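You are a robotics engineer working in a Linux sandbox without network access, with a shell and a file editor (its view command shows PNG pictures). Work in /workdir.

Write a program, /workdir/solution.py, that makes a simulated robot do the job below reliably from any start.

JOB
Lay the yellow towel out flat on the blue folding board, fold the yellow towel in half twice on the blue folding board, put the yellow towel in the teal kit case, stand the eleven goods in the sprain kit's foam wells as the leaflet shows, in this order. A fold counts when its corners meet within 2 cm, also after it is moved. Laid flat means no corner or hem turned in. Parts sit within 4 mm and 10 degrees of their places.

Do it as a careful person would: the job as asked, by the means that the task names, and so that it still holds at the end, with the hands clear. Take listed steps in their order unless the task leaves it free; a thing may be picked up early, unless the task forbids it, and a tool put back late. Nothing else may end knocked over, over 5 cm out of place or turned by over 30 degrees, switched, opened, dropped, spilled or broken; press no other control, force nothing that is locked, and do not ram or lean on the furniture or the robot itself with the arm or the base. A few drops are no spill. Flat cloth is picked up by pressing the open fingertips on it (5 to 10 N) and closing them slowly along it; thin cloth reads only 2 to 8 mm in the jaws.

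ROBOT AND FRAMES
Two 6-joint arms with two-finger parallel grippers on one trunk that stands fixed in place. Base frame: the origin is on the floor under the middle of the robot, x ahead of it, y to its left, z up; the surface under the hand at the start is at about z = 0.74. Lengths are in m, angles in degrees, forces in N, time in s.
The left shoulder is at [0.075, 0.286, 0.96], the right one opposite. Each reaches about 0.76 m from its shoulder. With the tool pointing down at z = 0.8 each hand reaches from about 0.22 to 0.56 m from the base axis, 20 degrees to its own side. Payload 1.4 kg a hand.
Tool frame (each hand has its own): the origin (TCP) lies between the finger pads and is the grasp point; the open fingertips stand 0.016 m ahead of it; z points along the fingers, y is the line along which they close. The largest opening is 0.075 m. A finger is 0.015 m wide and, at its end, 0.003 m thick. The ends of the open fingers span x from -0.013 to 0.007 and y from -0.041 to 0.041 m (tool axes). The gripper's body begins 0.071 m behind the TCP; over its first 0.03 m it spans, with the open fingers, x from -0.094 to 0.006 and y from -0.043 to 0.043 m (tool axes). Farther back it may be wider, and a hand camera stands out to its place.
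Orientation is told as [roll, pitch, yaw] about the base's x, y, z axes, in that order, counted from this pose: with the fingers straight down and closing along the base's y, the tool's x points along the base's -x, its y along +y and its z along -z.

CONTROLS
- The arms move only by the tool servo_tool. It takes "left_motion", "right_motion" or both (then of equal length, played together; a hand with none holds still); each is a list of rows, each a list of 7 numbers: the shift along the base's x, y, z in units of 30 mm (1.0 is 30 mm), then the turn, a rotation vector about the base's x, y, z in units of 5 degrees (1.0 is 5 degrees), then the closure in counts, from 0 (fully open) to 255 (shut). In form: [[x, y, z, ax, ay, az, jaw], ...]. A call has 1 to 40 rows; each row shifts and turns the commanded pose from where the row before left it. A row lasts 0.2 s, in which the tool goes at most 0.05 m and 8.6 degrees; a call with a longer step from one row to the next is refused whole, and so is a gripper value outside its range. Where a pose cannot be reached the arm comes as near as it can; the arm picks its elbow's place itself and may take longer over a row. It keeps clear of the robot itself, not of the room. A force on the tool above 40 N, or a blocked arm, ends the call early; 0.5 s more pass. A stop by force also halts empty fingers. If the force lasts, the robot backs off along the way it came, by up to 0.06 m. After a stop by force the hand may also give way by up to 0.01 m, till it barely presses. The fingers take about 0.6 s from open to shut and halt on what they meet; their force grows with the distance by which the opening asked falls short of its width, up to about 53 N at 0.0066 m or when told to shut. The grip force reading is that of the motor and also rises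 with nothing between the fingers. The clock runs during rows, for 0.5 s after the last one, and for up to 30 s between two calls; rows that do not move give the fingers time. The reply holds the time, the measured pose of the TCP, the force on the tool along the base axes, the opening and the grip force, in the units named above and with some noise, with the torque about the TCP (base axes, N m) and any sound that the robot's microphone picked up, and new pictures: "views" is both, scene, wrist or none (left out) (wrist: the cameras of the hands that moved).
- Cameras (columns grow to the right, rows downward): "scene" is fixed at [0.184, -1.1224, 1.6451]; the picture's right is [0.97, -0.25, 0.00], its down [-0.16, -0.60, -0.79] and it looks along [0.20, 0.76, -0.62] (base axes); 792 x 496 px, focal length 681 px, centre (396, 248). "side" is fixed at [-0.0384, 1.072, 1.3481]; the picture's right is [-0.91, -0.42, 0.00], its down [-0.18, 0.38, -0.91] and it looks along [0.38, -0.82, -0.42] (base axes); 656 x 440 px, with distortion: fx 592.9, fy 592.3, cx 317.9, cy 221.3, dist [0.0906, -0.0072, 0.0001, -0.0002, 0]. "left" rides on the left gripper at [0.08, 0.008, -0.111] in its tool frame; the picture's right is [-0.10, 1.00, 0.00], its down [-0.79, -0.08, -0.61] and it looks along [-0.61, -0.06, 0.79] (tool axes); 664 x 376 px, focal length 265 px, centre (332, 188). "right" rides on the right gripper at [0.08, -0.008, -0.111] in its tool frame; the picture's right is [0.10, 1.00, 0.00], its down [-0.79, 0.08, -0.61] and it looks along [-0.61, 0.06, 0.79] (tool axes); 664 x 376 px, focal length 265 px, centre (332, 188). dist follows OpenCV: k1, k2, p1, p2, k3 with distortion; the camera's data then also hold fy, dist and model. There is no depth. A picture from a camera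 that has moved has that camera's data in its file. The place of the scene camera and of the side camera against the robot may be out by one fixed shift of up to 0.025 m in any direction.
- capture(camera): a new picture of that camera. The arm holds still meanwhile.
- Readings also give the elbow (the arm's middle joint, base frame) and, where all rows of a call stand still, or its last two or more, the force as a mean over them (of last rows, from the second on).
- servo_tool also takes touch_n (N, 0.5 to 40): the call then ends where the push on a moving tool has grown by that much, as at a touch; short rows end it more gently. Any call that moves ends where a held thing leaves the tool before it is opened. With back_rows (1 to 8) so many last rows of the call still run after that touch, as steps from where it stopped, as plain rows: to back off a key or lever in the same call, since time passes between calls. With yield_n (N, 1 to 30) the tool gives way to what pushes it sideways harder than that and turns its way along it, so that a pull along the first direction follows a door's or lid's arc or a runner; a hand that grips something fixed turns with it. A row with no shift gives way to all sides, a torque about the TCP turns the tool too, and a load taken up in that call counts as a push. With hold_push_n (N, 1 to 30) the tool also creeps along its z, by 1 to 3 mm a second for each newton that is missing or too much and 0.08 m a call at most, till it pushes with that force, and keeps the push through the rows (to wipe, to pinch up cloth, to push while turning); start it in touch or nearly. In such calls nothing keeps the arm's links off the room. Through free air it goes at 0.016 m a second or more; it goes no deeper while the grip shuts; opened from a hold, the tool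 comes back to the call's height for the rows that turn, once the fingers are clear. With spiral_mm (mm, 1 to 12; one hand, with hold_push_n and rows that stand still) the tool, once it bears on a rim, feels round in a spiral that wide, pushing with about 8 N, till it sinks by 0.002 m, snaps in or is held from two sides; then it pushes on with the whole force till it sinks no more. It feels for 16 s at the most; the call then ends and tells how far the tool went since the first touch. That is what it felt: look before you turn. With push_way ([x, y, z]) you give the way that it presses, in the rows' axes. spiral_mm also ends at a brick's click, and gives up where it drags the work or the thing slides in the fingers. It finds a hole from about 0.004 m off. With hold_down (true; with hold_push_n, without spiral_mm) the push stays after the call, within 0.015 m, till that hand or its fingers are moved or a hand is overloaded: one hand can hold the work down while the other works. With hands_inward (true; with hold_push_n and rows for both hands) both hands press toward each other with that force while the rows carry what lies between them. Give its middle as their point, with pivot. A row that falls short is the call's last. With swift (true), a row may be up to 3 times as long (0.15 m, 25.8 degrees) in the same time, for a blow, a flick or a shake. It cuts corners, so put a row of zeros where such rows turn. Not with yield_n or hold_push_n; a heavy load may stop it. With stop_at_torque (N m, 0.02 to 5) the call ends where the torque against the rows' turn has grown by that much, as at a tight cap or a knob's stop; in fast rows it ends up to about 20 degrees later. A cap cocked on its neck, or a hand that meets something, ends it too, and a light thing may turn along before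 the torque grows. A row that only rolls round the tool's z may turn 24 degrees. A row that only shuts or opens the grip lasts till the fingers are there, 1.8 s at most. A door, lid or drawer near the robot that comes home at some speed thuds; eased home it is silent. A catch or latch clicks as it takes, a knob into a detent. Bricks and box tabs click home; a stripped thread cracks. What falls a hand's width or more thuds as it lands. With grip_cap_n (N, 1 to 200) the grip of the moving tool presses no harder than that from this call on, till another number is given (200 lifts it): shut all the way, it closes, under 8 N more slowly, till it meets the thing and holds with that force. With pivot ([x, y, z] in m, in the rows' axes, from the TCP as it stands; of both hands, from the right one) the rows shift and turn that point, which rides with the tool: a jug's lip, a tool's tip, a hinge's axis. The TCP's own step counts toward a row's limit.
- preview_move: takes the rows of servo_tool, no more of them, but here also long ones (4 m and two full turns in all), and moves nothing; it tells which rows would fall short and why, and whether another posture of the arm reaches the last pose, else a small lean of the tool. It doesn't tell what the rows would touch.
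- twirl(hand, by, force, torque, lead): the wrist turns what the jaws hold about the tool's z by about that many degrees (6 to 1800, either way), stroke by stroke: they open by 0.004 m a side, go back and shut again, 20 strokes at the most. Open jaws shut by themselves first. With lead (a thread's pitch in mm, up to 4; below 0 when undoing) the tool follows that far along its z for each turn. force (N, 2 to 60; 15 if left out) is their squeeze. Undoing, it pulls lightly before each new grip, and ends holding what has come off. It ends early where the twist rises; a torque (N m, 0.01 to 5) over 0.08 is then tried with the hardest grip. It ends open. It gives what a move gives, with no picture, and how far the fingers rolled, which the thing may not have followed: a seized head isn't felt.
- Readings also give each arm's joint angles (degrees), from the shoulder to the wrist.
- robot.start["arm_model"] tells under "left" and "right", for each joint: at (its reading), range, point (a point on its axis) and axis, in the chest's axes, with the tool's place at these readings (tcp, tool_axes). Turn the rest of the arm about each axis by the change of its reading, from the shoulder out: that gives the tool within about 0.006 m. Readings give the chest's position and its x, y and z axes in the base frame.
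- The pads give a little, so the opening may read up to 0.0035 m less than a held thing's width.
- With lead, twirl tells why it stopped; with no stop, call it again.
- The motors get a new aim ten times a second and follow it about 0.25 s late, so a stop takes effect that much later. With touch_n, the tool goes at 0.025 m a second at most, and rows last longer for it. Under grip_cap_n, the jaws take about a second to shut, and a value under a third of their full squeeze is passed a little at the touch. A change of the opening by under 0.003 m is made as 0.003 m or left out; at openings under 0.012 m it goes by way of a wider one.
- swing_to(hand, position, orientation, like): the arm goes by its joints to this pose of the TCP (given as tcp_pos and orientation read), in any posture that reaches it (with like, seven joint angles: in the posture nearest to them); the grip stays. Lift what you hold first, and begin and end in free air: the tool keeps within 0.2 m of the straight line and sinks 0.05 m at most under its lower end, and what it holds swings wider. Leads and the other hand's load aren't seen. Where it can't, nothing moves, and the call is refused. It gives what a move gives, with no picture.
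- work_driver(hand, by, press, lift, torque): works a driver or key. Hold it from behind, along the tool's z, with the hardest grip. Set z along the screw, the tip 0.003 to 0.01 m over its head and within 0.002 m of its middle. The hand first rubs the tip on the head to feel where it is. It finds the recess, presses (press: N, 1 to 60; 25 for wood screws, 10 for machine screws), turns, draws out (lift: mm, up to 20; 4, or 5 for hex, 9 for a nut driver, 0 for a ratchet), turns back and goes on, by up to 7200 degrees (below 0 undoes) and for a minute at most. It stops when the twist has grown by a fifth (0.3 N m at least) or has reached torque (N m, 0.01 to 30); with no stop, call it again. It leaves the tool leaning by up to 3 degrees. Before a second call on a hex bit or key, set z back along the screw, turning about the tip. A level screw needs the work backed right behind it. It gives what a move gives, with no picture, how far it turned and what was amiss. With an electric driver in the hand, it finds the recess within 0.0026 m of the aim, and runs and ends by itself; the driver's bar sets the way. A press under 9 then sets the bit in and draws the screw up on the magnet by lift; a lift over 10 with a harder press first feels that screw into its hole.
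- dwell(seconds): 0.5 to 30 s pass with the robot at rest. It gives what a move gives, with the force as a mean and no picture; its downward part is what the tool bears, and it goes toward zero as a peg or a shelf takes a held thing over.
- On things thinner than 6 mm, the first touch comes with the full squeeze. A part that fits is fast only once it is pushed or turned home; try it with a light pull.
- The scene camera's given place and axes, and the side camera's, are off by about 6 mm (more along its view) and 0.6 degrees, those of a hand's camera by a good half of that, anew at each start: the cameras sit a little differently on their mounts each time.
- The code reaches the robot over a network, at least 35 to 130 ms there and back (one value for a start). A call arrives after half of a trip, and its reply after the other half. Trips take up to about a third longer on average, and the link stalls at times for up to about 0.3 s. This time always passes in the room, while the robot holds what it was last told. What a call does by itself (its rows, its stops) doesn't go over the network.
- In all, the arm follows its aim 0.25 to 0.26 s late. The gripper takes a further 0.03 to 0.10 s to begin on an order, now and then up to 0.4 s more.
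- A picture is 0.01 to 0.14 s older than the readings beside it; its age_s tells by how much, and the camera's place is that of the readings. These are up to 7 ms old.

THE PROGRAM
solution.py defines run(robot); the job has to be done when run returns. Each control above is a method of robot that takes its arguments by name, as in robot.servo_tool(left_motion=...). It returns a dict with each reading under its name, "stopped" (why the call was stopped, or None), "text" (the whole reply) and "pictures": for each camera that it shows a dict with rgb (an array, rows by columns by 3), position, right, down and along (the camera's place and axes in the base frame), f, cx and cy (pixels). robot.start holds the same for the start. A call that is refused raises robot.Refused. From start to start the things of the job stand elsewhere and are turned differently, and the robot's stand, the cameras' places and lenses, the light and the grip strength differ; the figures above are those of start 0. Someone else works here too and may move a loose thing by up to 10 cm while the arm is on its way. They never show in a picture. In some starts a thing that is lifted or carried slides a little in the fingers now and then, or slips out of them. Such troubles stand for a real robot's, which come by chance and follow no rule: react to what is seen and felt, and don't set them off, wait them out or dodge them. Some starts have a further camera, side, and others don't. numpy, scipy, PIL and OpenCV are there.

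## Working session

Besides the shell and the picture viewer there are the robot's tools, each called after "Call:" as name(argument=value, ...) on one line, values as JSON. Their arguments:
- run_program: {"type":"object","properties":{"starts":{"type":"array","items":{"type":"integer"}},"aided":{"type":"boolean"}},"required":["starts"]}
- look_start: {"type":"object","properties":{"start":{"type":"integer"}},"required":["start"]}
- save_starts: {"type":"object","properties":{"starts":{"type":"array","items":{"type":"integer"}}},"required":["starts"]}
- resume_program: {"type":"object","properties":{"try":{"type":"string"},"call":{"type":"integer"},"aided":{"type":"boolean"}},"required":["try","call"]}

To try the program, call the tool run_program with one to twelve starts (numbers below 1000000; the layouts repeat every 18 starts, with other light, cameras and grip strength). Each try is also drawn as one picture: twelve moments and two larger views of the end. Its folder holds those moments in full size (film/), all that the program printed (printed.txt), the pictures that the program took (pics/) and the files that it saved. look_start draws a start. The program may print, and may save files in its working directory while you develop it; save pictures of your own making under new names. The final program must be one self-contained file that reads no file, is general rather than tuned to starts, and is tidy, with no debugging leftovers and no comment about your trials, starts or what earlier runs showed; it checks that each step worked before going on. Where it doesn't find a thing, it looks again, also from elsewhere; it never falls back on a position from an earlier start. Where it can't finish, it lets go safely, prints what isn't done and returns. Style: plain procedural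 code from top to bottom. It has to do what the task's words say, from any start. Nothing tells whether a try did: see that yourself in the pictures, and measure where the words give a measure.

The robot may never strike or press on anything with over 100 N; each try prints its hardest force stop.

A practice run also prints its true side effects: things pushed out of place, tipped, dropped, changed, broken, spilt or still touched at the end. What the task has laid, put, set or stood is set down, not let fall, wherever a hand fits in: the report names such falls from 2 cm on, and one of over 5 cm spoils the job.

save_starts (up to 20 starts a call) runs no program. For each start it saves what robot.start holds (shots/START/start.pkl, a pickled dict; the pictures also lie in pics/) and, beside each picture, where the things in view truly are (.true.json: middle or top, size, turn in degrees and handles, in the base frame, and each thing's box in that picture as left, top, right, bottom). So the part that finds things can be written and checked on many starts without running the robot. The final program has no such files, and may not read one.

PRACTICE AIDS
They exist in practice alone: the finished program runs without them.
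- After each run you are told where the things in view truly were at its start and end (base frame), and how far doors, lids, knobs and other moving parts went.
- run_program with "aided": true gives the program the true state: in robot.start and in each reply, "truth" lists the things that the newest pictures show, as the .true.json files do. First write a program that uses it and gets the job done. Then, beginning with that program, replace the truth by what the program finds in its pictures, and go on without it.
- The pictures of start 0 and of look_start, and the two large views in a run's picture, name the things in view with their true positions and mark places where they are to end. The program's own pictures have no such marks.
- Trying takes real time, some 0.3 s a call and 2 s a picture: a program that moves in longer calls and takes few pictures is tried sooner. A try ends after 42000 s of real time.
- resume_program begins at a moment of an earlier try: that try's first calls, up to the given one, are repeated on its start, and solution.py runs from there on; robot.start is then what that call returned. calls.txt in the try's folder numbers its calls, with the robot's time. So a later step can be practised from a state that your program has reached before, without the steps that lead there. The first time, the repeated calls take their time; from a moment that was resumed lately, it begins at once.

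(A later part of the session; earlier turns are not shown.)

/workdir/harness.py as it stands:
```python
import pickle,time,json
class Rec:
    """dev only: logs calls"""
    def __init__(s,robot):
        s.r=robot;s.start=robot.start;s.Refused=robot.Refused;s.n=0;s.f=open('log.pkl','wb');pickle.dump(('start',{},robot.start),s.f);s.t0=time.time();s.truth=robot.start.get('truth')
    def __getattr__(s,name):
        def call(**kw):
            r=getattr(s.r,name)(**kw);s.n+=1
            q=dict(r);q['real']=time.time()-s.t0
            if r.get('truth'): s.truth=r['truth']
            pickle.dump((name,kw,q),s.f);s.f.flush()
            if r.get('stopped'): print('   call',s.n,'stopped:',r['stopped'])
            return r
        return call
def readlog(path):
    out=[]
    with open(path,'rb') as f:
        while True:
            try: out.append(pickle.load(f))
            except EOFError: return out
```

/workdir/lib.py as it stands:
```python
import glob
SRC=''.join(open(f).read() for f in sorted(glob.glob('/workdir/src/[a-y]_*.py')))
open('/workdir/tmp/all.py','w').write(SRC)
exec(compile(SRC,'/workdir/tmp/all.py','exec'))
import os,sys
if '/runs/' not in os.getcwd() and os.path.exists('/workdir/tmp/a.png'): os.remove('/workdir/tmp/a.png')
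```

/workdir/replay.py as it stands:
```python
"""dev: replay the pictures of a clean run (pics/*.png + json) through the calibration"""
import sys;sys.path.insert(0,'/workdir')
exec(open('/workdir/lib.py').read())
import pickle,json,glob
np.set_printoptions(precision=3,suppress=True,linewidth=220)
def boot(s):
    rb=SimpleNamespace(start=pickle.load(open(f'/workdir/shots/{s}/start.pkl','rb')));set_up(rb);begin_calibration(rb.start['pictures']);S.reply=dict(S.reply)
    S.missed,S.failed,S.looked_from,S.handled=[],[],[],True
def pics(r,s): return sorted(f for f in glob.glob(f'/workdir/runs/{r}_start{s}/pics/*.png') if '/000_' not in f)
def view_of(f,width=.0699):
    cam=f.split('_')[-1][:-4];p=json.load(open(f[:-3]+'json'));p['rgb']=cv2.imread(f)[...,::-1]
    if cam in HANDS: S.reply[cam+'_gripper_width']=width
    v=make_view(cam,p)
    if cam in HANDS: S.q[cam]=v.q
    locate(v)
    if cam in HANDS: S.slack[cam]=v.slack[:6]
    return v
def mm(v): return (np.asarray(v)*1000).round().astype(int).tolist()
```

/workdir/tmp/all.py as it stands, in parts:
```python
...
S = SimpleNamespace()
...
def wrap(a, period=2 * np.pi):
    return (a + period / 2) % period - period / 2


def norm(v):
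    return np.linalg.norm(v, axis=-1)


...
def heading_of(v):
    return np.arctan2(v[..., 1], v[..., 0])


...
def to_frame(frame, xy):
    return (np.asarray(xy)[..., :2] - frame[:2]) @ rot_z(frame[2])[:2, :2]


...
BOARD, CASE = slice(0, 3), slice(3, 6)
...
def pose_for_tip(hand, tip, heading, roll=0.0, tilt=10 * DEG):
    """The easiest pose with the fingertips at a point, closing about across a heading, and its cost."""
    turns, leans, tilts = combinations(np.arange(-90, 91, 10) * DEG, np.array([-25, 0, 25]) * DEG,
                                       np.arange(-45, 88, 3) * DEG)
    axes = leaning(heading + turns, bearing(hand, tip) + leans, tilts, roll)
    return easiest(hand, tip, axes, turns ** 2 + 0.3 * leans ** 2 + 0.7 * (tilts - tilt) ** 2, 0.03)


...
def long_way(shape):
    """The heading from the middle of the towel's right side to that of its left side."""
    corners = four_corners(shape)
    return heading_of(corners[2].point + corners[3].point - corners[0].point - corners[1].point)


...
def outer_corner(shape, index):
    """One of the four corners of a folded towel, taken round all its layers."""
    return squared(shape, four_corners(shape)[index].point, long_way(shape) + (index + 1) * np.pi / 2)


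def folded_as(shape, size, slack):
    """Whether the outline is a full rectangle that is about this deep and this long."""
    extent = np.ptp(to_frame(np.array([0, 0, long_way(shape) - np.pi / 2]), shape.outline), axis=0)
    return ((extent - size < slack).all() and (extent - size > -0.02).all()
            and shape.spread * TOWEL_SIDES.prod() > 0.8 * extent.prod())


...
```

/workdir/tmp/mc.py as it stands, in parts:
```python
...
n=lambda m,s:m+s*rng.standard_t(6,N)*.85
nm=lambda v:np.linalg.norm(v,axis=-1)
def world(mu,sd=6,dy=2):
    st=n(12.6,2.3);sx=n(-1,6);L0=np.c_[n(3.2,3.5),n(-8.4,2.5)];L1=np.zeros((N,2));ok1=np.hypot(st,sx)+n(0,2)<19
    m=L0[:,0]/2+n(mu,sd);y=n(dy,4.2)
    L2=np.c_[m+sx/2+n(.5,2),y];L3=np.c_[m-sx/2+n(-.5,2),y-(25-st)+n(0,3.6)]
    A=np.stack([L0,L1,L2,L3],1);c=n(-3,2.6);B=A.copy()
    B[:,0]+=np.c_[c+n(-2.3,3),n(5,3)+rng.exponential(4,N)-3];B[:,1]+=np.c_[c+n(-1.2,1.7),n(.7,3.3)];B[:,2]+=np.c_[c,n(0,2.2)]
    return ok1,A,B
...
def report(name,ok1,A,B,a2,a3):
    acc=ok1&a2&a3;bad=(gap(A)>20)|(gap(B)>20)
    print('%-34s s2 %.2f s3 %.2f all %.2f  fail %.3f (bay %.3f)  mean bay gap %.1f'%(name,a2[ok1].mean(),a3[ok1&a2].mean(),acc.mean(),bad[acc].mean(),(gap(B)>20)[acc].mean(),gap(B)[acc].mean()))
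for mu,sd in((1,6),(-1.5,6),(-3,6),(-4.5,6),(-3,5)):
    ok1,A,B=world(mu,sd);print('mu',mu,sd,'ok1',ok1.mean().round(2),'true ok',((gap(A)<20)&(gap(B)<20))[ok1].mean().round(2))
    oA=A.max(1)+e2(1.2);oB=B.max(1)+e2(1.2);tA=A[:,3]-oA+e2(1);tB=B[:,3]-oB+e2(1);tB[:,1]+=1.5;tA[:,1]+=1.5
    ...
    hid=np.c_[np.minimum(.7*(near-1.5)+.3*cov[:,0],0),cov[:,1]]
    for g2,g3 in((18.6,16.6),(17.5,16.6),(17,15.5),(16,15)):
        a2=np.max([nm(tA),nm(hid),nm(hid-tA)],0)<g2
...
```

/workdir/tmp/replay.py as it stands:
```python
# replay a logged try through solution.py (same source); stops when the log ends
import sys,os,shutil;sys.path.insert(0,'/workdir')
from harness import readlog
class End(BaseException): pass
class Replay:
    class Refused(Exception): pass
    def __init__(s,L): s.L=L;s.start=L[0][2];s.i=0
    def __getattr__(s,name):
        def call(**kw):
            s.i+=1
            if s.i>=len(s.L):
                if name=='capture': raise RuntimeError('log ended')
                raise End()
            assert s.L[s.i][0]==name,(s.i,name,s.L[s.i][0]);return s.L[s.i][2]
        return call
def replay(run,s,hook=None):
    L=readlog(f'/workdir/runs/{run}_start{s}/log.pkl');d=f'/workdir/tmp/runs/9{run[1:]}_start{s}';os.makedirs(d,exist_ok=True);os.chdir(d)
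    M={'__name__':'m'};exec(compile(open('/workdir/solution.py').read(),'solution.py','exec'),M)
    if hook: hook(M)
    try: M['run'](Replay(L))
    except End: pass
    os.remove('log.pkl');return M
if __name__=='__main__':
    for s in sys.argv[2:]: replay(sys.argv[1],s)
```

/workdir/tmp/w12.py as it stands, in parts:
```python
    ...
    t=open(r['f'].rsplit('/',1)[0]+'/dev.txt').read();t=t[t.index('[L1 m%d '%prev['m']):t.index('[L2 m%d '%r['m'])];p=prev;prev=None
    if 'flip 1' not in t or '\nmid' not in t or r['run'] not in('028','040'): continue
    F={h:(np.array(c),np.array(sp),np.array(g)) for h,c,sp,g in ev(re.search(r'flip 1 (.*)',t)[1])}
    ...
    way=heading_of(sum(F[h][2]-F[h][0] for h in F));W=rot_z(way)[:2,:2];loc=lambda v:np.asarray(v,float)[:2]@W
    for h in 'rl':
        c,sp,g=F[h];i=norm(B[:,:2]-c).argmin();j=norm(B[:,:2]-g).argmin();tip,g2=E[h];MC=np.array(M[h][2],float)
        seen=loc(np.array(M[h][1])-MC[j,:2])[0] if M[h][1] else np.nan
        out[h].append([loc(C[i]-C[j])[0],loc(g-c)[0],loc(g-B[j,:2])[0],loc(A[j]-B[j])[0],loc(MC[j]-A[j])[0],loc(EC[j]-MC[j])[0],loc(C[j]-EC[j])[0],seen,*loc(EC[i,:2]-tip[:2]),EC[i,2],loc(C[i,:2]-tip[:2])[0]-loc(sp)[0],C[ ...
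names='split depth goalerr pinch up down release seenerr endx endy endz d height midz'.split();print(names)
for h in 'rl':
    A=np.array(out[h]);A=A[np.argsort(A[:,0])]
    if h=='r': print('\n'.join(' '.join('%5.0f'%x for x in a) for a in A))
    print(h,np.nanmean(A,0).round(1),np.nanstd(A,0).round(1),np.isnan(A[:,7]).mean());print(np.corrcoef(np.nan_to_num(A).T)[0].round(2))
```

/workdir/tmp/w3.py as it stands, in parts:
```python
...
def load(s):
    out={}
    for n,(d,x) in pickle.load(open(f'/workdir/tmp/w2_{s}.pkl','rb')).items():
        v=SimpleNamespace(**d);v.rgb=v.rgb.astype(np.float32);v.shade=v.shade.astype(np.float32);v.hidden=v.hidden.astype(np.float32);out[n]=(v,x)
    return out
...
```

```bash
cd /workdir && python3 - <<'E'
s=open('tmp/mc.py').read()
s=s.replace('def world(mu,sd=6,dy=2):','def world(mu,sd=6,dy=2,ss=6,stg=12.6):').replace('sx=n(-1,6)','sx=n(1,ss)').replace('st=n(12.6,2.3)','st=n(stg,2.3)').replace('n(-8.4,2.5)','n(4.2-stg,2.5)')
s=s.replace('for mu,sd in((1,6),(-1.5,6),(-3,6),(-4.5,6),(-3,5)):','for mu,sd,dy,ss,stg in((1.8,5.8,2,7,12.6),(-2.5,4.5,2,7,12.6),(-2.5,4.5,2,4.8,12.6),(-2.5,4.5,0,7,12.6),(-2.5,4.5,4,7,12.6),(-2.5,4.5,0,7,14.6),(-2.5,4.5,3,7,10.6)):').replace('world(mu,sd);print(\'mu\',mu,sd,','world(mu,sd,dy,ss,stg);print(\'mu\',mu,sd,dy,ss,stg,')
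s=s.replace('((18.6,16.6),(17.5,16.6),(17,15.5),(16,15))','((17,15.5),(17.5,14.5),(16,15))')
open('tmp/mc2.py','w').write(s)
E
python3 tmp/mc2.py
```

```text
mu 1.8 5.8 2 7 12.6 ok1 0.9 true ok 0.57
now                                s2 0.61 s3 0.75 all 0.41  fail 0.159 (bay 0.139)  mean bay gap 15.9
 new 17 15.5                       s2 0.49 s3 0.57 all 0.25  fail 0.069 (bay 0.055)  mean bay gap 14.6
 new 17.5 14.5                     s2 0.54 s3 0.47 all 0.22  fail 0.061 (bay 0.045)  mean bay gap 14.3
 new 16 15                         s2 0.40 s3 0.56 all 0.20  fail 0.059 (bay 0.047)  mean bay gap 14.4
mu -2.5 4.5 2 7 12.6 ok1 0.9 true ok 0.64
now                                s2 0.66 s3 0.75 all 0.44  fail 0.107 (bay 0.079)  mean bay gap 15.0
 new 17 15.5                       s2 0.52 s3 0.65 all 0.30  fail 0.058 (bay 0.040)  mean bay gap 14.2
 new 17.5 14.5                     s2 0.56 s3 0.54 all 0.27  fail 0.054 (bay 0.033)  mean bay gap 13.8
 new 16 15                         s2 0.42 s3 0.63 all 0.24  fail 0.049 (bay 0.034)  mean bay gap 13.9
mu -2.5 4.5 2 4.8 12.6 ok1 0.95 true ok 0.66
now                                s2 0.67 s3 0.75 all 0.48  fail 0.089 (bay 0.064)  mean bay gap 14.8
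 new 17 15.5                       s2 0.53 s3 0.66 all 0.33  fail 0.050 (bay 0.033)  mean bay gap 14.0
 new 17.5 14.5                     s2 0.57 s3 0.55 all 0.30  fail 0.046 (bay 0.028)  mean bay gap 13.6
 new 16 15                         s2 0.43 s3 0.65 all 0.27  fail 0.043 (bay 0.029)  mean bay gap 13.7
mu -2.5 4.5 0 7 12.6 ok1 0.9 true ok 0.6
now                                s2 0.66 s3 0.70 all 0.42  fail 0.099 (bay 0.080)  mean bay gap 15.1
 new 17 15.5                       s2 0.52 s3 0.60 all 0.28  fail 0.050 (bay 0.038)  mean bay gap 14.2
 new 17.5 14.5                     s2 0.57 s3 0.50 all 0.25  fail 0.044 (bay 0.030)  mean bay gap 13.8
 new 16 15                         s2 0.43 s3 0.59 all 0.23  fail 0.042 (bay 0.033)  mean bay gap 13.9
mu -2.5 4.5 4 7 12.6 ok1 0.9 true ok 0.64
now                                s2 0.62 s3 0.78 all 0.43  fail 0.126 (bay 0.081)  mean bay gap 15.0
 new 17 15.5                       s2 0.46 s3 0.68 all 0.28  fail 0.074 (bay 0.044)  mean bay gap 14.2
 new 17.5 14.5                     s2 0.51 s3 0.58 all 0.26  fail 0.072 (bay 0.039)  mean bay gap 13.9
 new 16 15                         s2 0.37 s3 0.66 all 0.22  fail 0.063 (bay 0.039)  mean bay gap 14.0
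mu -2.5 4.5 0 7 14.6 ok1 0.81 true ok 0.68
now                                s2 0.73 s3 0.79 all 0.47  fail 0.110 (bay 0.075)  mean bay gap 14.8
 new 17 15.5                       s2 0.61 s3 0.69 all 0.34  fail 0.068 (bay 0.041)  mean bay gap 14.0
 new 17.5 14.5                     s2 0.65 s3 0.60 all 0.31  fail 0.065 (bay 0.036)  mean bay gap 13.7
 new 16 15                         s2 0.51 s3 0.68 all 0.28  fail 0.059 (bay 0.036)  mean bay gap 13.8
mu -2.5 4.5 3 7 10.6 ok1 0.94 true ok 0.55
now                                s2 0.57 s3 0.66 all 0.35  fail 0.109 (bay 0.090)  mean bay gap 15.5
 new 17 15.5                       s2 0.41 s3 0.56 all 0.22  fail 0.051 (bay 0.040)  mean bay gap 14.5
 new 17.5 14.5                     s2 0.46 s3 0.45 all 0.19  fail 0.043 (bay 0.032)  mean bay gap 14.0
 new 16 15                         s2 0.32 s3 0.55 all 0.16  fail 0.043 (bay 0.034)  mean bay gap 14.2
```

```bash
cd /workdir && cat > tmp/w13.py <<'E'
exec(open('/workdir/replay.py').read())
boot(136)
rows=pickle.load(open('/workdir/tmp/w6.pkl','rb'));out=[];prev=None
def depth_at(shape, index):
    local = to_frame(np.r_[outer_corner(shape, index).point, long_way(shape)], shape.outline[shape.clear])
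    crease = local[(np.abs(np.abs(local[:, 0]) - 0.03) < 0.02) & (local[:, 1] > 0.1), 1]
    return np.percentile(crease, 70) if len(crease) else np.nan
dd=[]
for r in rows:
    sh=r['shape'];S.x=r['x'];C=r['C']
    if r['layers']==1: prev=None;continue
    if r['layers']==2:
        o=np.argsort(C[:,1]);Rr=o[:2][np.argsort(C[o[:2],2])];L=o[2:][np.argsort(C[o[2:],2])];idx=[L[0],L[1],Rr[1],Rr[0]];prev=r
        if folded_as(sh,r['size']/[2,1],.022): dd.append([depth_at(sh,1)-r['size'][0]/2,depth_at(sh,2)-r['size'][0]/2])
        continue
    if prev is None or sh.outline[:,1].mean()<S.x[BOARD][1]-.2 or not folded_as(sh,r['size']/2,.022): continue
    c=outer_corner(sh,2);fr=np.r_[c.point,c.axis];T=to_frame(fr,C[idx]);g=to_frame(fr,outer_corner(prev['shape'],2).point)
    out.append(np.array([T[:2,0].min()-T[:,0].max(),min(T[:2,0].min(),T[2:,0].mean()-.002)-T[:,0].max(),depth_at(prev['shape'],2)-depth_at(sh,2),r['size'][0]/2-depth_at(sh,2),g[0],T[:,0].max(),T[2:,0].mean()-T[:2,0].mean()])*1000);prev=None
dd=np.array(dd)*1000;print('strip depths - D/2',np.nanmean(dd,0),np.nanstd(dd,0),np.isnan(dd).sum(0),np.nanmin(dd,0),np.nanmax(dd,0))
A=np.array(out);print(np.isnan(A).sum(0));A=A[np.isfinite(A).all(1)];A=A[np.argsort(A[:,-1])]
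print('\n'.join(' '.join('%4.0f'%x for x in a) for a in A[-32:]))
for name,m in(('all',A[:,-1]>-99),('top beyond -4',A[:,-1]>-4)):
  for k in (0,1):
    for cols in ([2],[3],[4],[2,4],[2,3,4]):
        X=np.c_[np.ones(m.sum()),A[m][:,cols]];y=A[m,k];b=np.linalg.lstsq(X,y,rcond=None)[0];print(name,k,cols,b.round(2),'sd %.1f of %.1f'%((y-X@b).std(),y.std()))
E
python3 tmp/w13.py
```

```text
strip depths - D/2 [-1.792 -3.761] [3.206 2.929] [0 0] [ -9.31  -15.324] [10.116  4.08 ]
[0 0 0 0 0 0 0]
  -3   -7    1    2   -1    1   -3
  -3   -6   -3    4   -5    2   -2
  -8   -8    1    1   -1    1   -2
 -11  -11    1   -3   -4    2   -2
  -7   -8   -1    5    1    7   -2
  -2   -5    1    3    1    4   -2
  -8   -8   -3   -2   -3   -4   -2
  -2   -5   -1    4   -1    4   -2
  -3   -5    2    4    1    5   -2
  -3   -5   -1    2    1    2   -2
  -3   -5   -4    1   -5    1   -2
  -4   -5    0    4   -5    4   -1
  -3   -5   -0    5   -5    2   -1
  -2   -4   -0    3  -11   -2   -0
  -4   -5   -8    5   -7    2    1
 -12  -12   -0    8   -7   -1    1
  -5   -5    0    1   -1    0    1
  -7   -7   -5   -2   -5    2    1
 -11  -11    6   13    4   15    1
  -4   -4    3    5   -1    1    1
  -3   -4   -1    3   -5    2    1
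  -4   -4   -2    2   -7   -3    1
  -8   -8    1    2   -4    2    2
  -3   -3   -4    1  -13    1    2
  -4   -4   -5   -3   -7   -0    2
  -8   -8   -3   -1  -10   -8    2
  -5   -5   -1   -1   -5   -1    3
  -8   -8   -7   -1  -10    1    4
  -8   -8   -1    4   -6    2    4
 -12  -12   -4   -0   -3    4    4
  -8   -8   -5    1   -6    1    5
 -12  -12  -11   -6  -13    2    5
all 0 [2] [-4.94 -0.12] sd 3.5 of 3.5
all 0 [3] [-4.72 -0.05] sd 3.5 of 3.5
all 0 [4] [-4.88  0.02] sd 3.5 of 3.5
all 0 [2, 4] [-4.68 -0.21  0.15] sd 3.4 of 3.5
all 0 [2, 3, 4] [-4.98 -0.26  0.07  0.14] sd 3.4 of 3.5
all 1 [2] [-10.17  -0.27] sd 4.8 of 4.9
all 1 [3] [-8.75 -0.37] sd 4.6 of 4.9
all 1 [4] [-11.14  -0.54] sd 4.3 of 4.9
all 1 [2, 4] [-11.21   0.08  -0.59] sd 4.3 of 4.9
all 1 [2, 3, 4] [-10.1    0.26  -0.28  -0.55] sd 4.2 of 4.9
top beyond -4 0 [2] [-5.03  0.23] sd 3.2 of 3.3
top beyond -4 0 [3] [-5.82  0.22] sd 3.2 of 3.3
top beyond -4 0 [4] [-4.72  0.15] sd 3.2 of 3.3
top beyond -4 0 [2, 4] [-4.94  0.21  0.03] sd 3.2 of 3.3
top beyond -4 0 [2, 3, 4] [-5.34  0.13  0.12  0.02] sd 3.2 of 3.3
top beyond -4 1 [2] [-6.68  0.06] sd 2.4 of 2.4
top beyond -4 1 [3] [-6.92  0.07] sd 2.4 of 2.4
top beyond -4 1 [4] [-6.8  -0.01] sd 2.4 of 2.4
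top beyond -4 1 [2, 4] [-6.93  0.13 -0.08] sd 2.4 of 2.4
top beyond -4 1 [2, 3, 4] [-7.14  0.09  0.06 -0.09] sd 2.4 of 2.4
```

```bash
cd /workdir && python3 - <<'E'
s=open('tmp/mc2.py').read();s=s[:s.index('for mu,sd')]
s+='''
for mu,sd in((-2.5,4.7),(-4,4.7),(-1,4.7),(2,5.8)):
    ok1,A,B=world(mu,sd,1.5,7,12.6);print('mu',mu,sd)
    oA=A.max(1)+e2(1.2);oB=B.max(1)+e2(1.2);tA=A[:,3]-oA+e2(1);tB=B[:,3]-oB+e2(1);tB[:,1]+=1.5;tA[:,1]+=1.5
    env=A[:,:2].max(1);cov=env+e2(3.5)+[-2,-9]-oA
    dep=np.minimum(A[:,:2,0].mean(1),A[:,2:,0].mean(1))+1.8+n(0,3)-oA[:,0]
    mx=lambda *a:np.max(a,0)
    report('now',ok1,A,B,mx(nm(tA),nm(cov),nm(cov-tA)-4)<18.6,nm(tB)<16.6)
    hid=np.c_[np.minimum((cov[:,0]+dep)/2-2,0),cov[:,1]]
    for g2,g3 in((17.5,16),(17,15.5),(16.5,15)):
        base=mx(nm(tA),nm(hid),nm(hid-tA))
        report(' tighter only %g %g'%(g2,g3),ok1,A,B,mx(nm(tA),nm(cov),nm(cov-tA)-4)<g2,nm(tB)<g3)
        report(' prior',ok1,A,B,base<g2,mx(nm(tB),nm(tB-[-9,-2]))<g3)
        hb=np.c_[np.minimum(hid[:,0]-tA[:,0]+tB[:,0]-4.5,0),-2+0*dep]
        report(' lag',ok1,A,B,base<g2,mx(nm(tB),nm(hb),nm(hb-tB))<g3)
        report(' ahead',ok1,A,B,mx(base,nm(hid+[-4.5,6]-tA))<g2,nm(tB)<g3)
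'''
open('tmp/mc3.py','w').write(s)
E
python3 tmp/mc3.py
```

```text
mu -2.5 4.7
now                                s2 0.68 s3 0.74 all 0.45  fail 0.109 (bay 0.083)  mean bay gap 15.1
 tighter only 17.5 16              s2 0.60 s3 0.73 all 0.39  fail 0.096 (bay 0.074)  mean bay gap 14.8
 prior                             s2 0.58 s3 0.69 all 0.36  fail 0.083 (bay 0.063)  mean bay gap 14.6
 lag                               s2 0.58 s3 0.67 all 0.35  fail 0.072 (bay 0.052)  mean bay gap 14.5
 ahead                             s2 0.56 s3 0.74 all 0.37  fail 0.083 (bay 0.063)  mean bay gap 14.7
 tighter only 17 15.5              s2 0.55 s3 0.70 all 0.35  fail 0.088 (bay 0.068)  mean bay gap 14.6
 prior                             s2 0.54 s3 0.66 all 0.32  fail 0.075 (bay 0.057)  mean bay gap 14.4
 lag                               s2 0.54 s3 0.65 all 0.31  fail 0.065 (bay 0.046)  mean bay gap 14.3
 ahead                             s2 0.51 s3 0.71 all 0.33  fail 0.075 (bay 0.057)  mean bay gap 14.5
 tighter only 16.5 15              s2 0.51 s3 0.68 all 0.31  fail 0.083 (bay 0.063)  mean bay gap 14.5
 prior                             s2 0.49 s3 0.63 all 0.28  fail 0.069 (bay 0.051)  mean bay gap 14.2
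 lag                               s2 0.49 s3 0.62 all 0.27  fail 0.058 (bay 0.041)  mean bay gap 14.1
 ahead                             s2 0.46 s3 0.69 all 0.29  fail 0.069 (bay 0.051)  mean bay gap 14.3
mu -4 4.7
now                                s2 0.66 s3 0.73 all 0.43  fail 0.109 (bay 0.076)  mean bay gap 15.0
 tighter only 17.5 16              s2 0.57 s3 0.73 all 0.37  fail 0.098 (bay 0.068)  mean bay gap 14.7
 prior                             s2 0.56 s3 0.69 all 0.34  fail 0.085 (bay 0.058)  mean bay gap 14.5
 lag                               s2 0.56 s3 0.68 all 0.34  fail 0.076 (bay 0.050)  mean bay gap 14.5
 ahead                             s2 0.53 s3 0.73 all 0.35  fail 0.085 (bay 0.059)  mean bay gap 14.6
 tighter only 17 15.5              s2 0.53 s3 0.70 all 0.33  fail 0.091 (bay 0.063)  mean bay gap 14.5
 prior                             s2 0.51 s3 0.66 all 0.30  fail 0.077 (bay 0.052)  mean bay gap 14.3
 lag                               s2 0.51 s3 0.66 all 0.30  fail 0.069 (bay 0.045)  mean bay gap 14.2
 ahead                             s2 0.49 s3 0.71 all 0.31  fail 0.078 (bay 0.054)  mean bay gap 14.4
 tighter only 16.5 15              s2 0.48 s3 0.68 all 0.29  fail 0.084 (bay 0.058)  mean bay gap 14.3
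 prior                             s2 0.46 s3 0.63 all 0.26  fail 0.070 (bay 0.048)  mean bay gap 14.0
 lag                               s2 0.46 s3 0.63 all 0.26  fail 0.063 (bay 0.040)  mean bay gap 14.0
 ahead                             s2 0.44 s3 0.69 all 0.27  fail 0.070 (bay 0.048)  mean bay gap 14.2
mu -1 4.7
now                                s2 0.69 s3 0.74 all 0.46  fail 0.119 (bay 0.097)  mean bay gap 15.3
 tighter only 17.5 16              s2 0.61 s3 0.73 all 0.40  fail 0.104 (bay 0.087)  mean bay gap 15.1
 prior                             s2 0.60 s3 0.69 all 0.37  fail 0.090 (bay 0.074)  mean bay gap 14.8
 lag                               s2 0.60 s3 0.66 all 0.35  fail 0.072 (bay 0.056)  mean bay gap 14.6
 ahead                             s2 0.56 s3 0.74 all 0.37  fail 0.088 (bay 0.071)  mean bay gap 14.9
 tighter only 17 15.5              s2 0.56 s3 0.71 all 0.36  fail 0.096 (bay 0.080)  mean bay gap 14.9
 prior                             s2 0.55 s3 0.66 all 0.33  fail 0.081 (bay 0.066)  mean bay gap 14.6
 lag                               s2 0.55 s3 0.63 all 0.31  fail 0.064 (bay 0.049)  mean bay gap 14.4
 ahead                             s2 0.52 s3 0.72 all 0.33  fail 0.079 (bay 0.064)  mean bay gap 14.6
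 tighter only 16.5 15              s2 0.52 s3 0.68 all 0.32  fail 0.089 (bay 0.073)  mean bay gap 14.7
 prior                             s2 0.51 s3 0.63 all 0.29  fail 0.073 (bay 0.059)  mean bay gap 14.4
 lag                               s2 0.51 s3 0.61 all 0.27  fail 0.058 (bay 0.043)  mean bay gap 14.2
 ahead                             s2 0.47 s3 0.70 all 0.29  fail 0.071 (bay 0.057)  mean bay gap 14.4
mu 2 5.8
now                                s2 0.66 s3 0.74 all 0.44  fail 0.174 (bay 0.155)  mean bay gap 16.2
 tighter only 17.5 16              s2 0.58 s3 0.73 all 0.38  fail 0.154 (bay 0.139)  mean bay gap 15.9
 prior                             s2 0.56 s3 0.68 all 0.34  fail 0.129 (bay 0.115)  mean bay gap 15.6
 lag                               s2 0.56 s3 0.60 all 0.30  fail 0.088 (bay 0.074)  mean bay gap 15.0
 ahead                             s2 0.51 s3 0.75 all 0.34  fail 0.116 (bay 0.101)  mean bay gap 15.4
 tighter only 17 15.5              s2 0.53 s3 0.70 all 0.34  fail 0.141 (bay 0.127)  mean bay gap 15.7
 prior                             s2 0.51 s3 0.65 all 0.30  fail 0.116 (bay 0.103)  mean bay gap 15.3
 lag                               s2 0.51 s3 0.58 all 0.27  fail 0.078 (bay 0.065)  mean bay gap 14.8
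 ahead                             s2 0.46 s3 0.73 all 0.30  fail 0.103 (bay 0.090)  mean bay gap 15.2
 tighter only 16.5 15              s2 0.49 s3 0.68 all 0.30  fail 0.130 (bay 0.117)  mean bay gap 15.5
 prior                             s2 0.47 s3 0.62 all 0.26  fail 0.104 (bay 0.092)  mean bay gap 15.0
 lag                               s2 0.47 s3 0.55 all 0.23  fail 0.069 (bay 0.058)  mean bay gap 14.6
 ahead                             s2 0.41 s3 0.70 all 0.26  fail 0.091 (bay 0.080)  mean bay gap 15.0
```

```bash
cd /workdir && python3 - <<'E'
s=open('tmp/w12.py').read()
s=s.replace("C[i,2]-746,MC[i,2]])","C[i,2]-746,MC[i,2],*geo(h,tip,way),loc(tip[:2]-g)[0]+loc(sp)[0],int(r['run'])])").replace("height midz'","height midz reach tilt roll turn aim run'")
s=s.replace("for r in rows:","""def geo(h,tip,way):
    hand={'l':'left','r':'right'}[h];p,c=pose_for_tip(hand,tip/1000,way+np.pi/2)
    return norm(tip[:2]-S.base[hand][:2]*1000),np.degrees(np.arccos(-p[1][2,2])),np.degrees(np.arcsin(p[1][2,1])),np.degrees(wrap(heading_of(p[1][:,1])-way,np.pi))
for r in rows:
    S.x=r['x']""").replace("not in('028','040')","not in('027','028','040')")
s=s[:s.index("for h in 'rl':\n    A=np.array(out[h]);A=A[np.argsort")]+"""
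for h in 'rl':
    A=np.nan_to_num(np.array(out[h]));A=A[abs(A[:,0])<30];print(h,len(A),dict(zip(names[-6:],zip(A.mean(0)[-6:].round().tolist(),A.std(0)[-6:].round().tolist()))))
    for k in (0,6,11): print('  ',names[k],{n:round(float(c),2) for n,c in zip(names,np.corrcoef(A.T)[k]) if abs(c)>.22 and n!=names[k]})
    if h=='r':
        A=A[np.argsort(A[:,-6])]
        for part in np.array_split(A,6): print(part[:,-6:-2].mean(0).round(),'split-aim',(part[:,0]-part[:,-2]).mean().round(1),(part[:,0]-part[:,-2]).std().round(1),'d',part[:,11].mean().round(1),'rel',part[:,6].mean().round(1))
"""
open('tmp/w14.py','w').write(s)
E
python3 tmp/w14.py
```

```text
['split', 'depth', 'goalerr', 'pinch', 'up', 'down', 'release', 'seenerr', 'endx', 'endy', 'endz', 'd', 'height', 'midz', 'reach', 'tilt', 'roll', 'turn', 'aim', 'run']
r 67 {'reach': (637.0, 36.0), 'tilt': (42.0, 9.0), 'roll': (-29.0, 5.0), 'turn': (-8.0, 4.0), 'aim': (-14.0, 3.0), 'run': (32.0, 6.0)}
   split {'goalerr': 0.24, 'pinch': -0.33, 'seenerr': 0.36, 'd': 0.82, 'height': -0.34, 'run': 0.25}
   release {'d': 0.32, 'aim': 0.42}
   d {'split': 0.82, 'down': 0.38, 'release': 0.32, 'endz': -0.23, 'height': -0.26, 'run': 0.46}
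[590.  31. -23.  -4.] split-aim 19.0 10.6 d 7.2 rel -3.4
[604.  35. -25.  -6.] split-aim 19.4 5.8 d 8.9 rel -3.0
[629.  39. -29.  -6.] split-aim 20.9 7.4 d 5.5 rel -6.3
[648.  45. -29. -10.] split-aim 20.3 6.5 d 7.7 rel -5.4
[665.  48. -31. -11.] split-aim 17.7 8.5 d 7.2 rel -4.4
[692.  56. -37. -14.] split-aim 17.9 8.3 d 7.2 rel -3.1
l 67 {'reach': (482.0, 22.0), 'tilt': (9.0, 1.0), 'roll': (-9.0, 1.0), 'turn': (-0.0, 0.0), 'aim': (-2.0, 4.0), 'run': (32.0, 6.0)}
   split {'depth': 0.37, 'up': 0.24, 'down': -0.37, 'd': 0.5, 'midz': 0.27}
   release {'seenerr': 0.29, 'endy': 0.31}
   d {'split': 0.5, 'goalerr': -0.25, 'up': 0.23, 'down': 0.4, 'seenerr': -0.24, 'height': -0.32, 'reach': -0.27}
```

```bash
cd /workdir; ls; cmp solution.py solution_042.py && echo same; wc -l src/*.py solution.py
```

```text
__pycache__
brief.py
calls.py
carrydev.py
dev.py
dev_stub.py
devlib.py
exp27.py
exp29.py
exp32.py
exp34.py
exp35.py
fake.py
gl.py
gooddev.py
harness.py
joints.py
lib.py
maps.py
offline.py
pics
replay.py
runs
shots
solution.py
solution_031.py
solution_042.py
src
start0
tb.py
tile.py
tmp
towdev.py
viz.py
same
   265 src/a_core.py
   461 src/b_sight.py
   364 src/c_move.py
   193 src/d_cloth_sight.py
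   455 src/e_towel.py
   272 src/f_goods_sight.py
   498 src/g_goods.py
    39 src/h_run.py
  2547 solution.py
  5094 total
```

```bash
cd /workdir; cat src/d_cloth_sight.py
```

```text
# -------------------------------------------------------------------------------------- seeing the towel

TOWEL_SIDES, MAP_STEP = np.array([0.278, 0.298]), 0.0015


def towel_shape(views, layers=1):
    """The towel's outline as points 2 mm apart, anticlockwise, and which of them were clearly seen."""
    grid = level_grid(S.x[BOARD] - [0, 0.1, 0], BOARD_HALF + [0.1, 0.2], MAP_STEP)
    towel, ground, sure = np.zeros((3,) + grid.shape[:2], bool)
    for view in views:
        free = np.zeros(grid.shape[:2], bool)
        for z in (BOARD_Z, BOARD_Z + min(0.007 * layers - 0.0035, 0.02)):
            uv = project(view, at_height(grid, z))
            seen, yellow = in_sight(view, uv), sample(view.yellow, uv) > 0.45
            towel |= seen & yellow
            free |= seen & ~yellow & (sample(grow(view.blue | view.teal | view.pale, 2), uv) > 0.5)
        ground |= free
        sure |= free & (sight_error(view.pose[0], at_height(grid, BOARD_Z)) < 0.007)
    patches = ndimage.label(grow(grow(towel & ~ground, -2), 2))[0]
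    sizes = np.bincount(patches.ravel(), minlength=2)[1:]
    if sizes.max() * MAP_STEP ** 2 < 0.02 * TOWEL_SIDES.prod():
        return None
    mask = ndimage.binary_fill_holes(towel & ~ground & grow(patches == sizes.argmax() + 1, 4))
    cells = max(cv2.findContours(mask.astype(np.uint8), cv2.RETR_EXTERNAL, cv2.CHAIN_APPROX_NONE)[0], key=len)[:, 0]
    line = ndimage.gaussian_filter1d(grid[cells[:, 1], cells[:, 0]], 1, axis=0, mode="wrap")
    run = np.r_[0, np.cumsum(norm(np.diff(line, axis=0)))]
    even = np.arange(0, run[-1], 0.002)
    clear = grow(sure, 3)[cells[:, 1], cells[:, 0]]
    return SimpleNamespace(outline=np.c_[np.interp(even, run, line[:, 0]), np.interp(even, run, line[:, 1])],
                           clear=np.interp(even, run, clear) > 0.5,
                           spread=mask.sum() * MAP_STEP ** 2 / TOWEL_SIDES.prod(), views=views)


def cross(a, b):
    return a[..., 0] * b[..., 1] - a[..., 1] * b[..., 0]


def corner_at(shape, index):
    """The outline at an index as a corner: its point, its two hems, and whether it is a clean right angle."""
    tip, middles, hems, waves = shape.outline[index], [], [], []
    for side in (1, -1):
        points = np.take(shape.outline, index + side * np.arange(4, 21), 0, mode="wrap")
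        middles.append(points.mean(0))
        hems.append(unit(points[9:].mean(0) - points[:8].mean(0)))
        waves.append(np.abs(cross(points - middles[-1], hems[-1])).max())
    meeting = middles[0] + hems[0] * cross(middles[1] - middles[0], hems[1]) / max(cross(*hems), 1e-3)
    sharp = norm(meeting - tip) < 0.008 and cross(*hems) > np.cos(20 * DEG)
    clean = sharp and max(waves) < 0.003 and np.take(shape.clear, index + np.arange(-12, 13), mode="wrap").all()
    return SimpleNamespace(point=meeting if sharp else tip, hems=hems, index=index, sharp=sharp, clean=clean)


def corners_of(shape):
    """Every clearly seen place where the outline bends sharply outward."""
    ahead, behind = (np.roll(shape.outline, count, 0) - shape.outline for count in (-10, 10))
    bend = np.pi - (heading_of(behind) - heading_of(ahead)) % (2 * np.pi)
    peaks = (bend == ndimage.maximum_filter1d(bend, 21, mode="wrap")) & (bend > 35 * DEG) & shape.clear
    return [corner_at(shape, index) for index in np.flatnonzero(peaks)]


def outermost(shape, scores):
    """The corner of the outline that scores highest, clean ones being preferred."""
    best = np.where(shape.clear, scores, scores - 1).argmax()
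    rivals = [c for c in corners_of(shape) if scores[c.index] > scores[best] - (0.025 if c.clean else 0.008)]
    return max(rivals, key=lambda c: scores[c.index] + 0.02 * c.clean, default=corner_at(shape, best))


def bulge(shape, a, b):
    """How far the outline strays from the straight line on its way from one corner to the next."""
    points = np.roll(shape.outline, -a.index, 0)[:(b.index - a.index) % len(shape.outline) + 1]
    return np.abs(cross(points - a.point, unit(b.point - a.point))).max()


def four_corners(shape):
    """The outline's near right, far right, far left and near left corners."""
    yaw = wrap(cv2.minAreaRect(shape.outline.astype(np.float32))[2] * DEG, np.pi / 2)
    return [outermost(shape, shape.outline @ direction(yaw + turn * DEG)) for turn in (-135, -45, 45, 135)]


def sides_of(corners):
    points = np.array([corner.point for corner in corners])
    return norm(np.roll(points, -1, 0) - points)


def lies_flat(shape):
    corners = four_corners(shape)
    missing = min((np.tile(order, 2) - sides_of(corners) for order in (TOWEL_SIDES, TOWEL_SIDES[::-1])), key=norm)
    flaw = max(missing.max() / 0.018, *(bulge(shape, corners[i - 1], corners[i]) / 0.012 for i in range(4)))
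    return shape.spread > 0.93 and all(flaw < 1 if c.clean else c.sharp and flaw < 0.7 for c in corners)


def long_way(shape):
    """The heading from the middle of the towel's right side to that of its left side."""
    corners = four_corners(shape)
    return heading_of(corners[2].point + corners[3].point - corners[0].point - corners[1].point)


def squared(shape, point, axis):
    """The corner near a point where the outermost hems of several layers would meet, given the heading of one."""
    frame = np.r_[point, axis]
    local = to_frame(frame, shape.outline[norm(shape.outline - point) < 0.025])
    return SimpleNamespace(point=from_frame(frame, local.max(0)), axis=axis)


def outer_corner(shape, index):
    """One of the four corners of a folded towel, taken round all its layers."""
    return squared(shape, four_corners(shape)[index].point, long_way(shape) + (index + 1) * np.pi / 2)


def folded_as(shape, size, slack):
    """Whether the outline is a full rectangle that is about this deep and this long."""
    extent = np.ptp(to_frame(np.array([0, 0, long_way(shape) - np.pi / 2]), shape.outline), axis=0)
    return ((extent - size < slack).all() and (extent - size > -0.02).all()
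            and shape.spread * TOWEL_SIDES.prod() > 0.8 * extent.prod())


def top_of(layers):
    return BOARD_Z + 0.006 * layers - 0.003


def rumpled(shape, layers):
    """Whether sharp shadows show well within a folded towel's outline."""
    frame = np.r_[shape.outline.mean(0), long_way(shape)]
    grid = from_frame(frame, level_grid((0, 0), np.ptp(to_frame(frame, shape.outline), axis=0) / 2 - 0.035, 0.002))
    for view in shape.views:
        uv = project(view, at_height(grid, top_of(layers)))
        light = cv2.GaussianBlur(np.log(sample(view.shade[..., :2].sum(2), uv)), (0, 0), 0.8)
        if ((np.hypot(*np.gradient(light)) > 0.05) & grow(in_sight(view, uv), -3)).sum() > 80:
            return True
    return False


def top_corner(view, corner, layers):
    """Where the top layer's hems meet, in the frame of a folded towel's outer corner; None if they do not show.

    A single hem that shows well within the outline counts as such a place too.
    """
    grid = level_grid((-0.035, -0.035), 0.05, 0.001)
    uv = project(view, at_height(from_frame(np.r_[corner.point, corner.axis], grid), top_of(layers)))
    light = sample(view.shade[..., :2].sum(2), uv) * (sample(view.yellow, uv) > 0.5)
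    light /= np.median(light[light > 0]) if light.any() else 1
    along, hems = np.arange(2, 35), np.zeros((2,) + light.shape, np.float32)
    for side in (0, 1):
        fall = np.clip(np.roll(light, 1, side) - np.roll(light, -1, side), -0.12, 0.12) * grow(in_sight(view, uv), -2)
        for slope in np.linspace(-0.3, 0.3, 9):
            line = np.zeros((71, 71), np.float32)
            line[35 + np.round(slope * along).astype(int), 35 - along] = 1 / len(along)
            hems[side] = np.maximum(hems[side], ndimage.correlate(fall, line.T if side else line, mode="constant"))
    within = [outside_box(grid - middle, half) < 0 for middle, half in
              (((-0.053, -0.015), (0.027, 0.015)), ((-0.015, -0.053), (0.015, 0.027)))]
    meetings = grid[(hems.min(0) > 0.066) & (hems.sum(0) == ndimage.maximum_filter(hems.sum(0), 5))
                    | ((hems > 0.085) & within).any(0)]
    return meetings[meetings.sum(1).argmin()] if len(meetings) else None


def survey_towel(hand, points, layers=1, wanted=None):
    """Look at some points, then from elsewhere until the wanted part of the towel's outline is clear."""
    views, tried = [], []
    for _ in range(6):
        views.append(look_at(hand, at_height(points, BOARD_Z), BOARD_Z + 0.13, tried))
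        shape = towel_shape(views, layers)
        if shape is None:
            points = patch(S.x[BOARD][:2] + [0, (0, -0.3, 0.15)[len(views) % 3]], 0.18)
            continue
        unclear = ~shape.clear & (wanted(shape.outline) if wanted else True)
        if unclear.sum() < 5:
            break
        points = np.vstack([shape.outline[unclear][::4] + 0.015 * direction(a * np.pi / 2) for a in range(4)])
    if shape is None:
        raise Stuck("the towel is not to be seen")
    return shape


def corner_in(view, corner, layers=1, within=0.03):
    """A corner as a picture shows it, or None where it shows none near its place."""
    shape = towel_shape([view], layers)
    found = [c for c in corners_of(shape) if norm(c.point - corner.point) < within] if shape else []
    seen = min(found, key=lambda c: norm(c.point - corner.point), default=None)
    return squared(shape, seen.point, corner.axis) if seen and layers > 1 else seen


def corner_gap(shape, index, layers):
    """How far apart a close look shows the layers at a corner; the lowest counts where it was seen before the fold."""
    corner, tried = outer_corner(shape, index), []
    for _ in range(3):
        view = look_at("left", at_height(patch(corner.point, 0.04), top_of(layers)), BOARD_Z + 0.085, tried)
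        corner = corner_in(view, corner, layers) or corner
        top = top_corner(view, corner, layers)
        if top is not None:
            lowest = to_frame(np.r_[corner.point, corner.axis], S.covered[index]) if index in S.covered else top
            return max(norm(top), norm(lowest), norm(lowest - top) - 0.004)
    return np.inf
```

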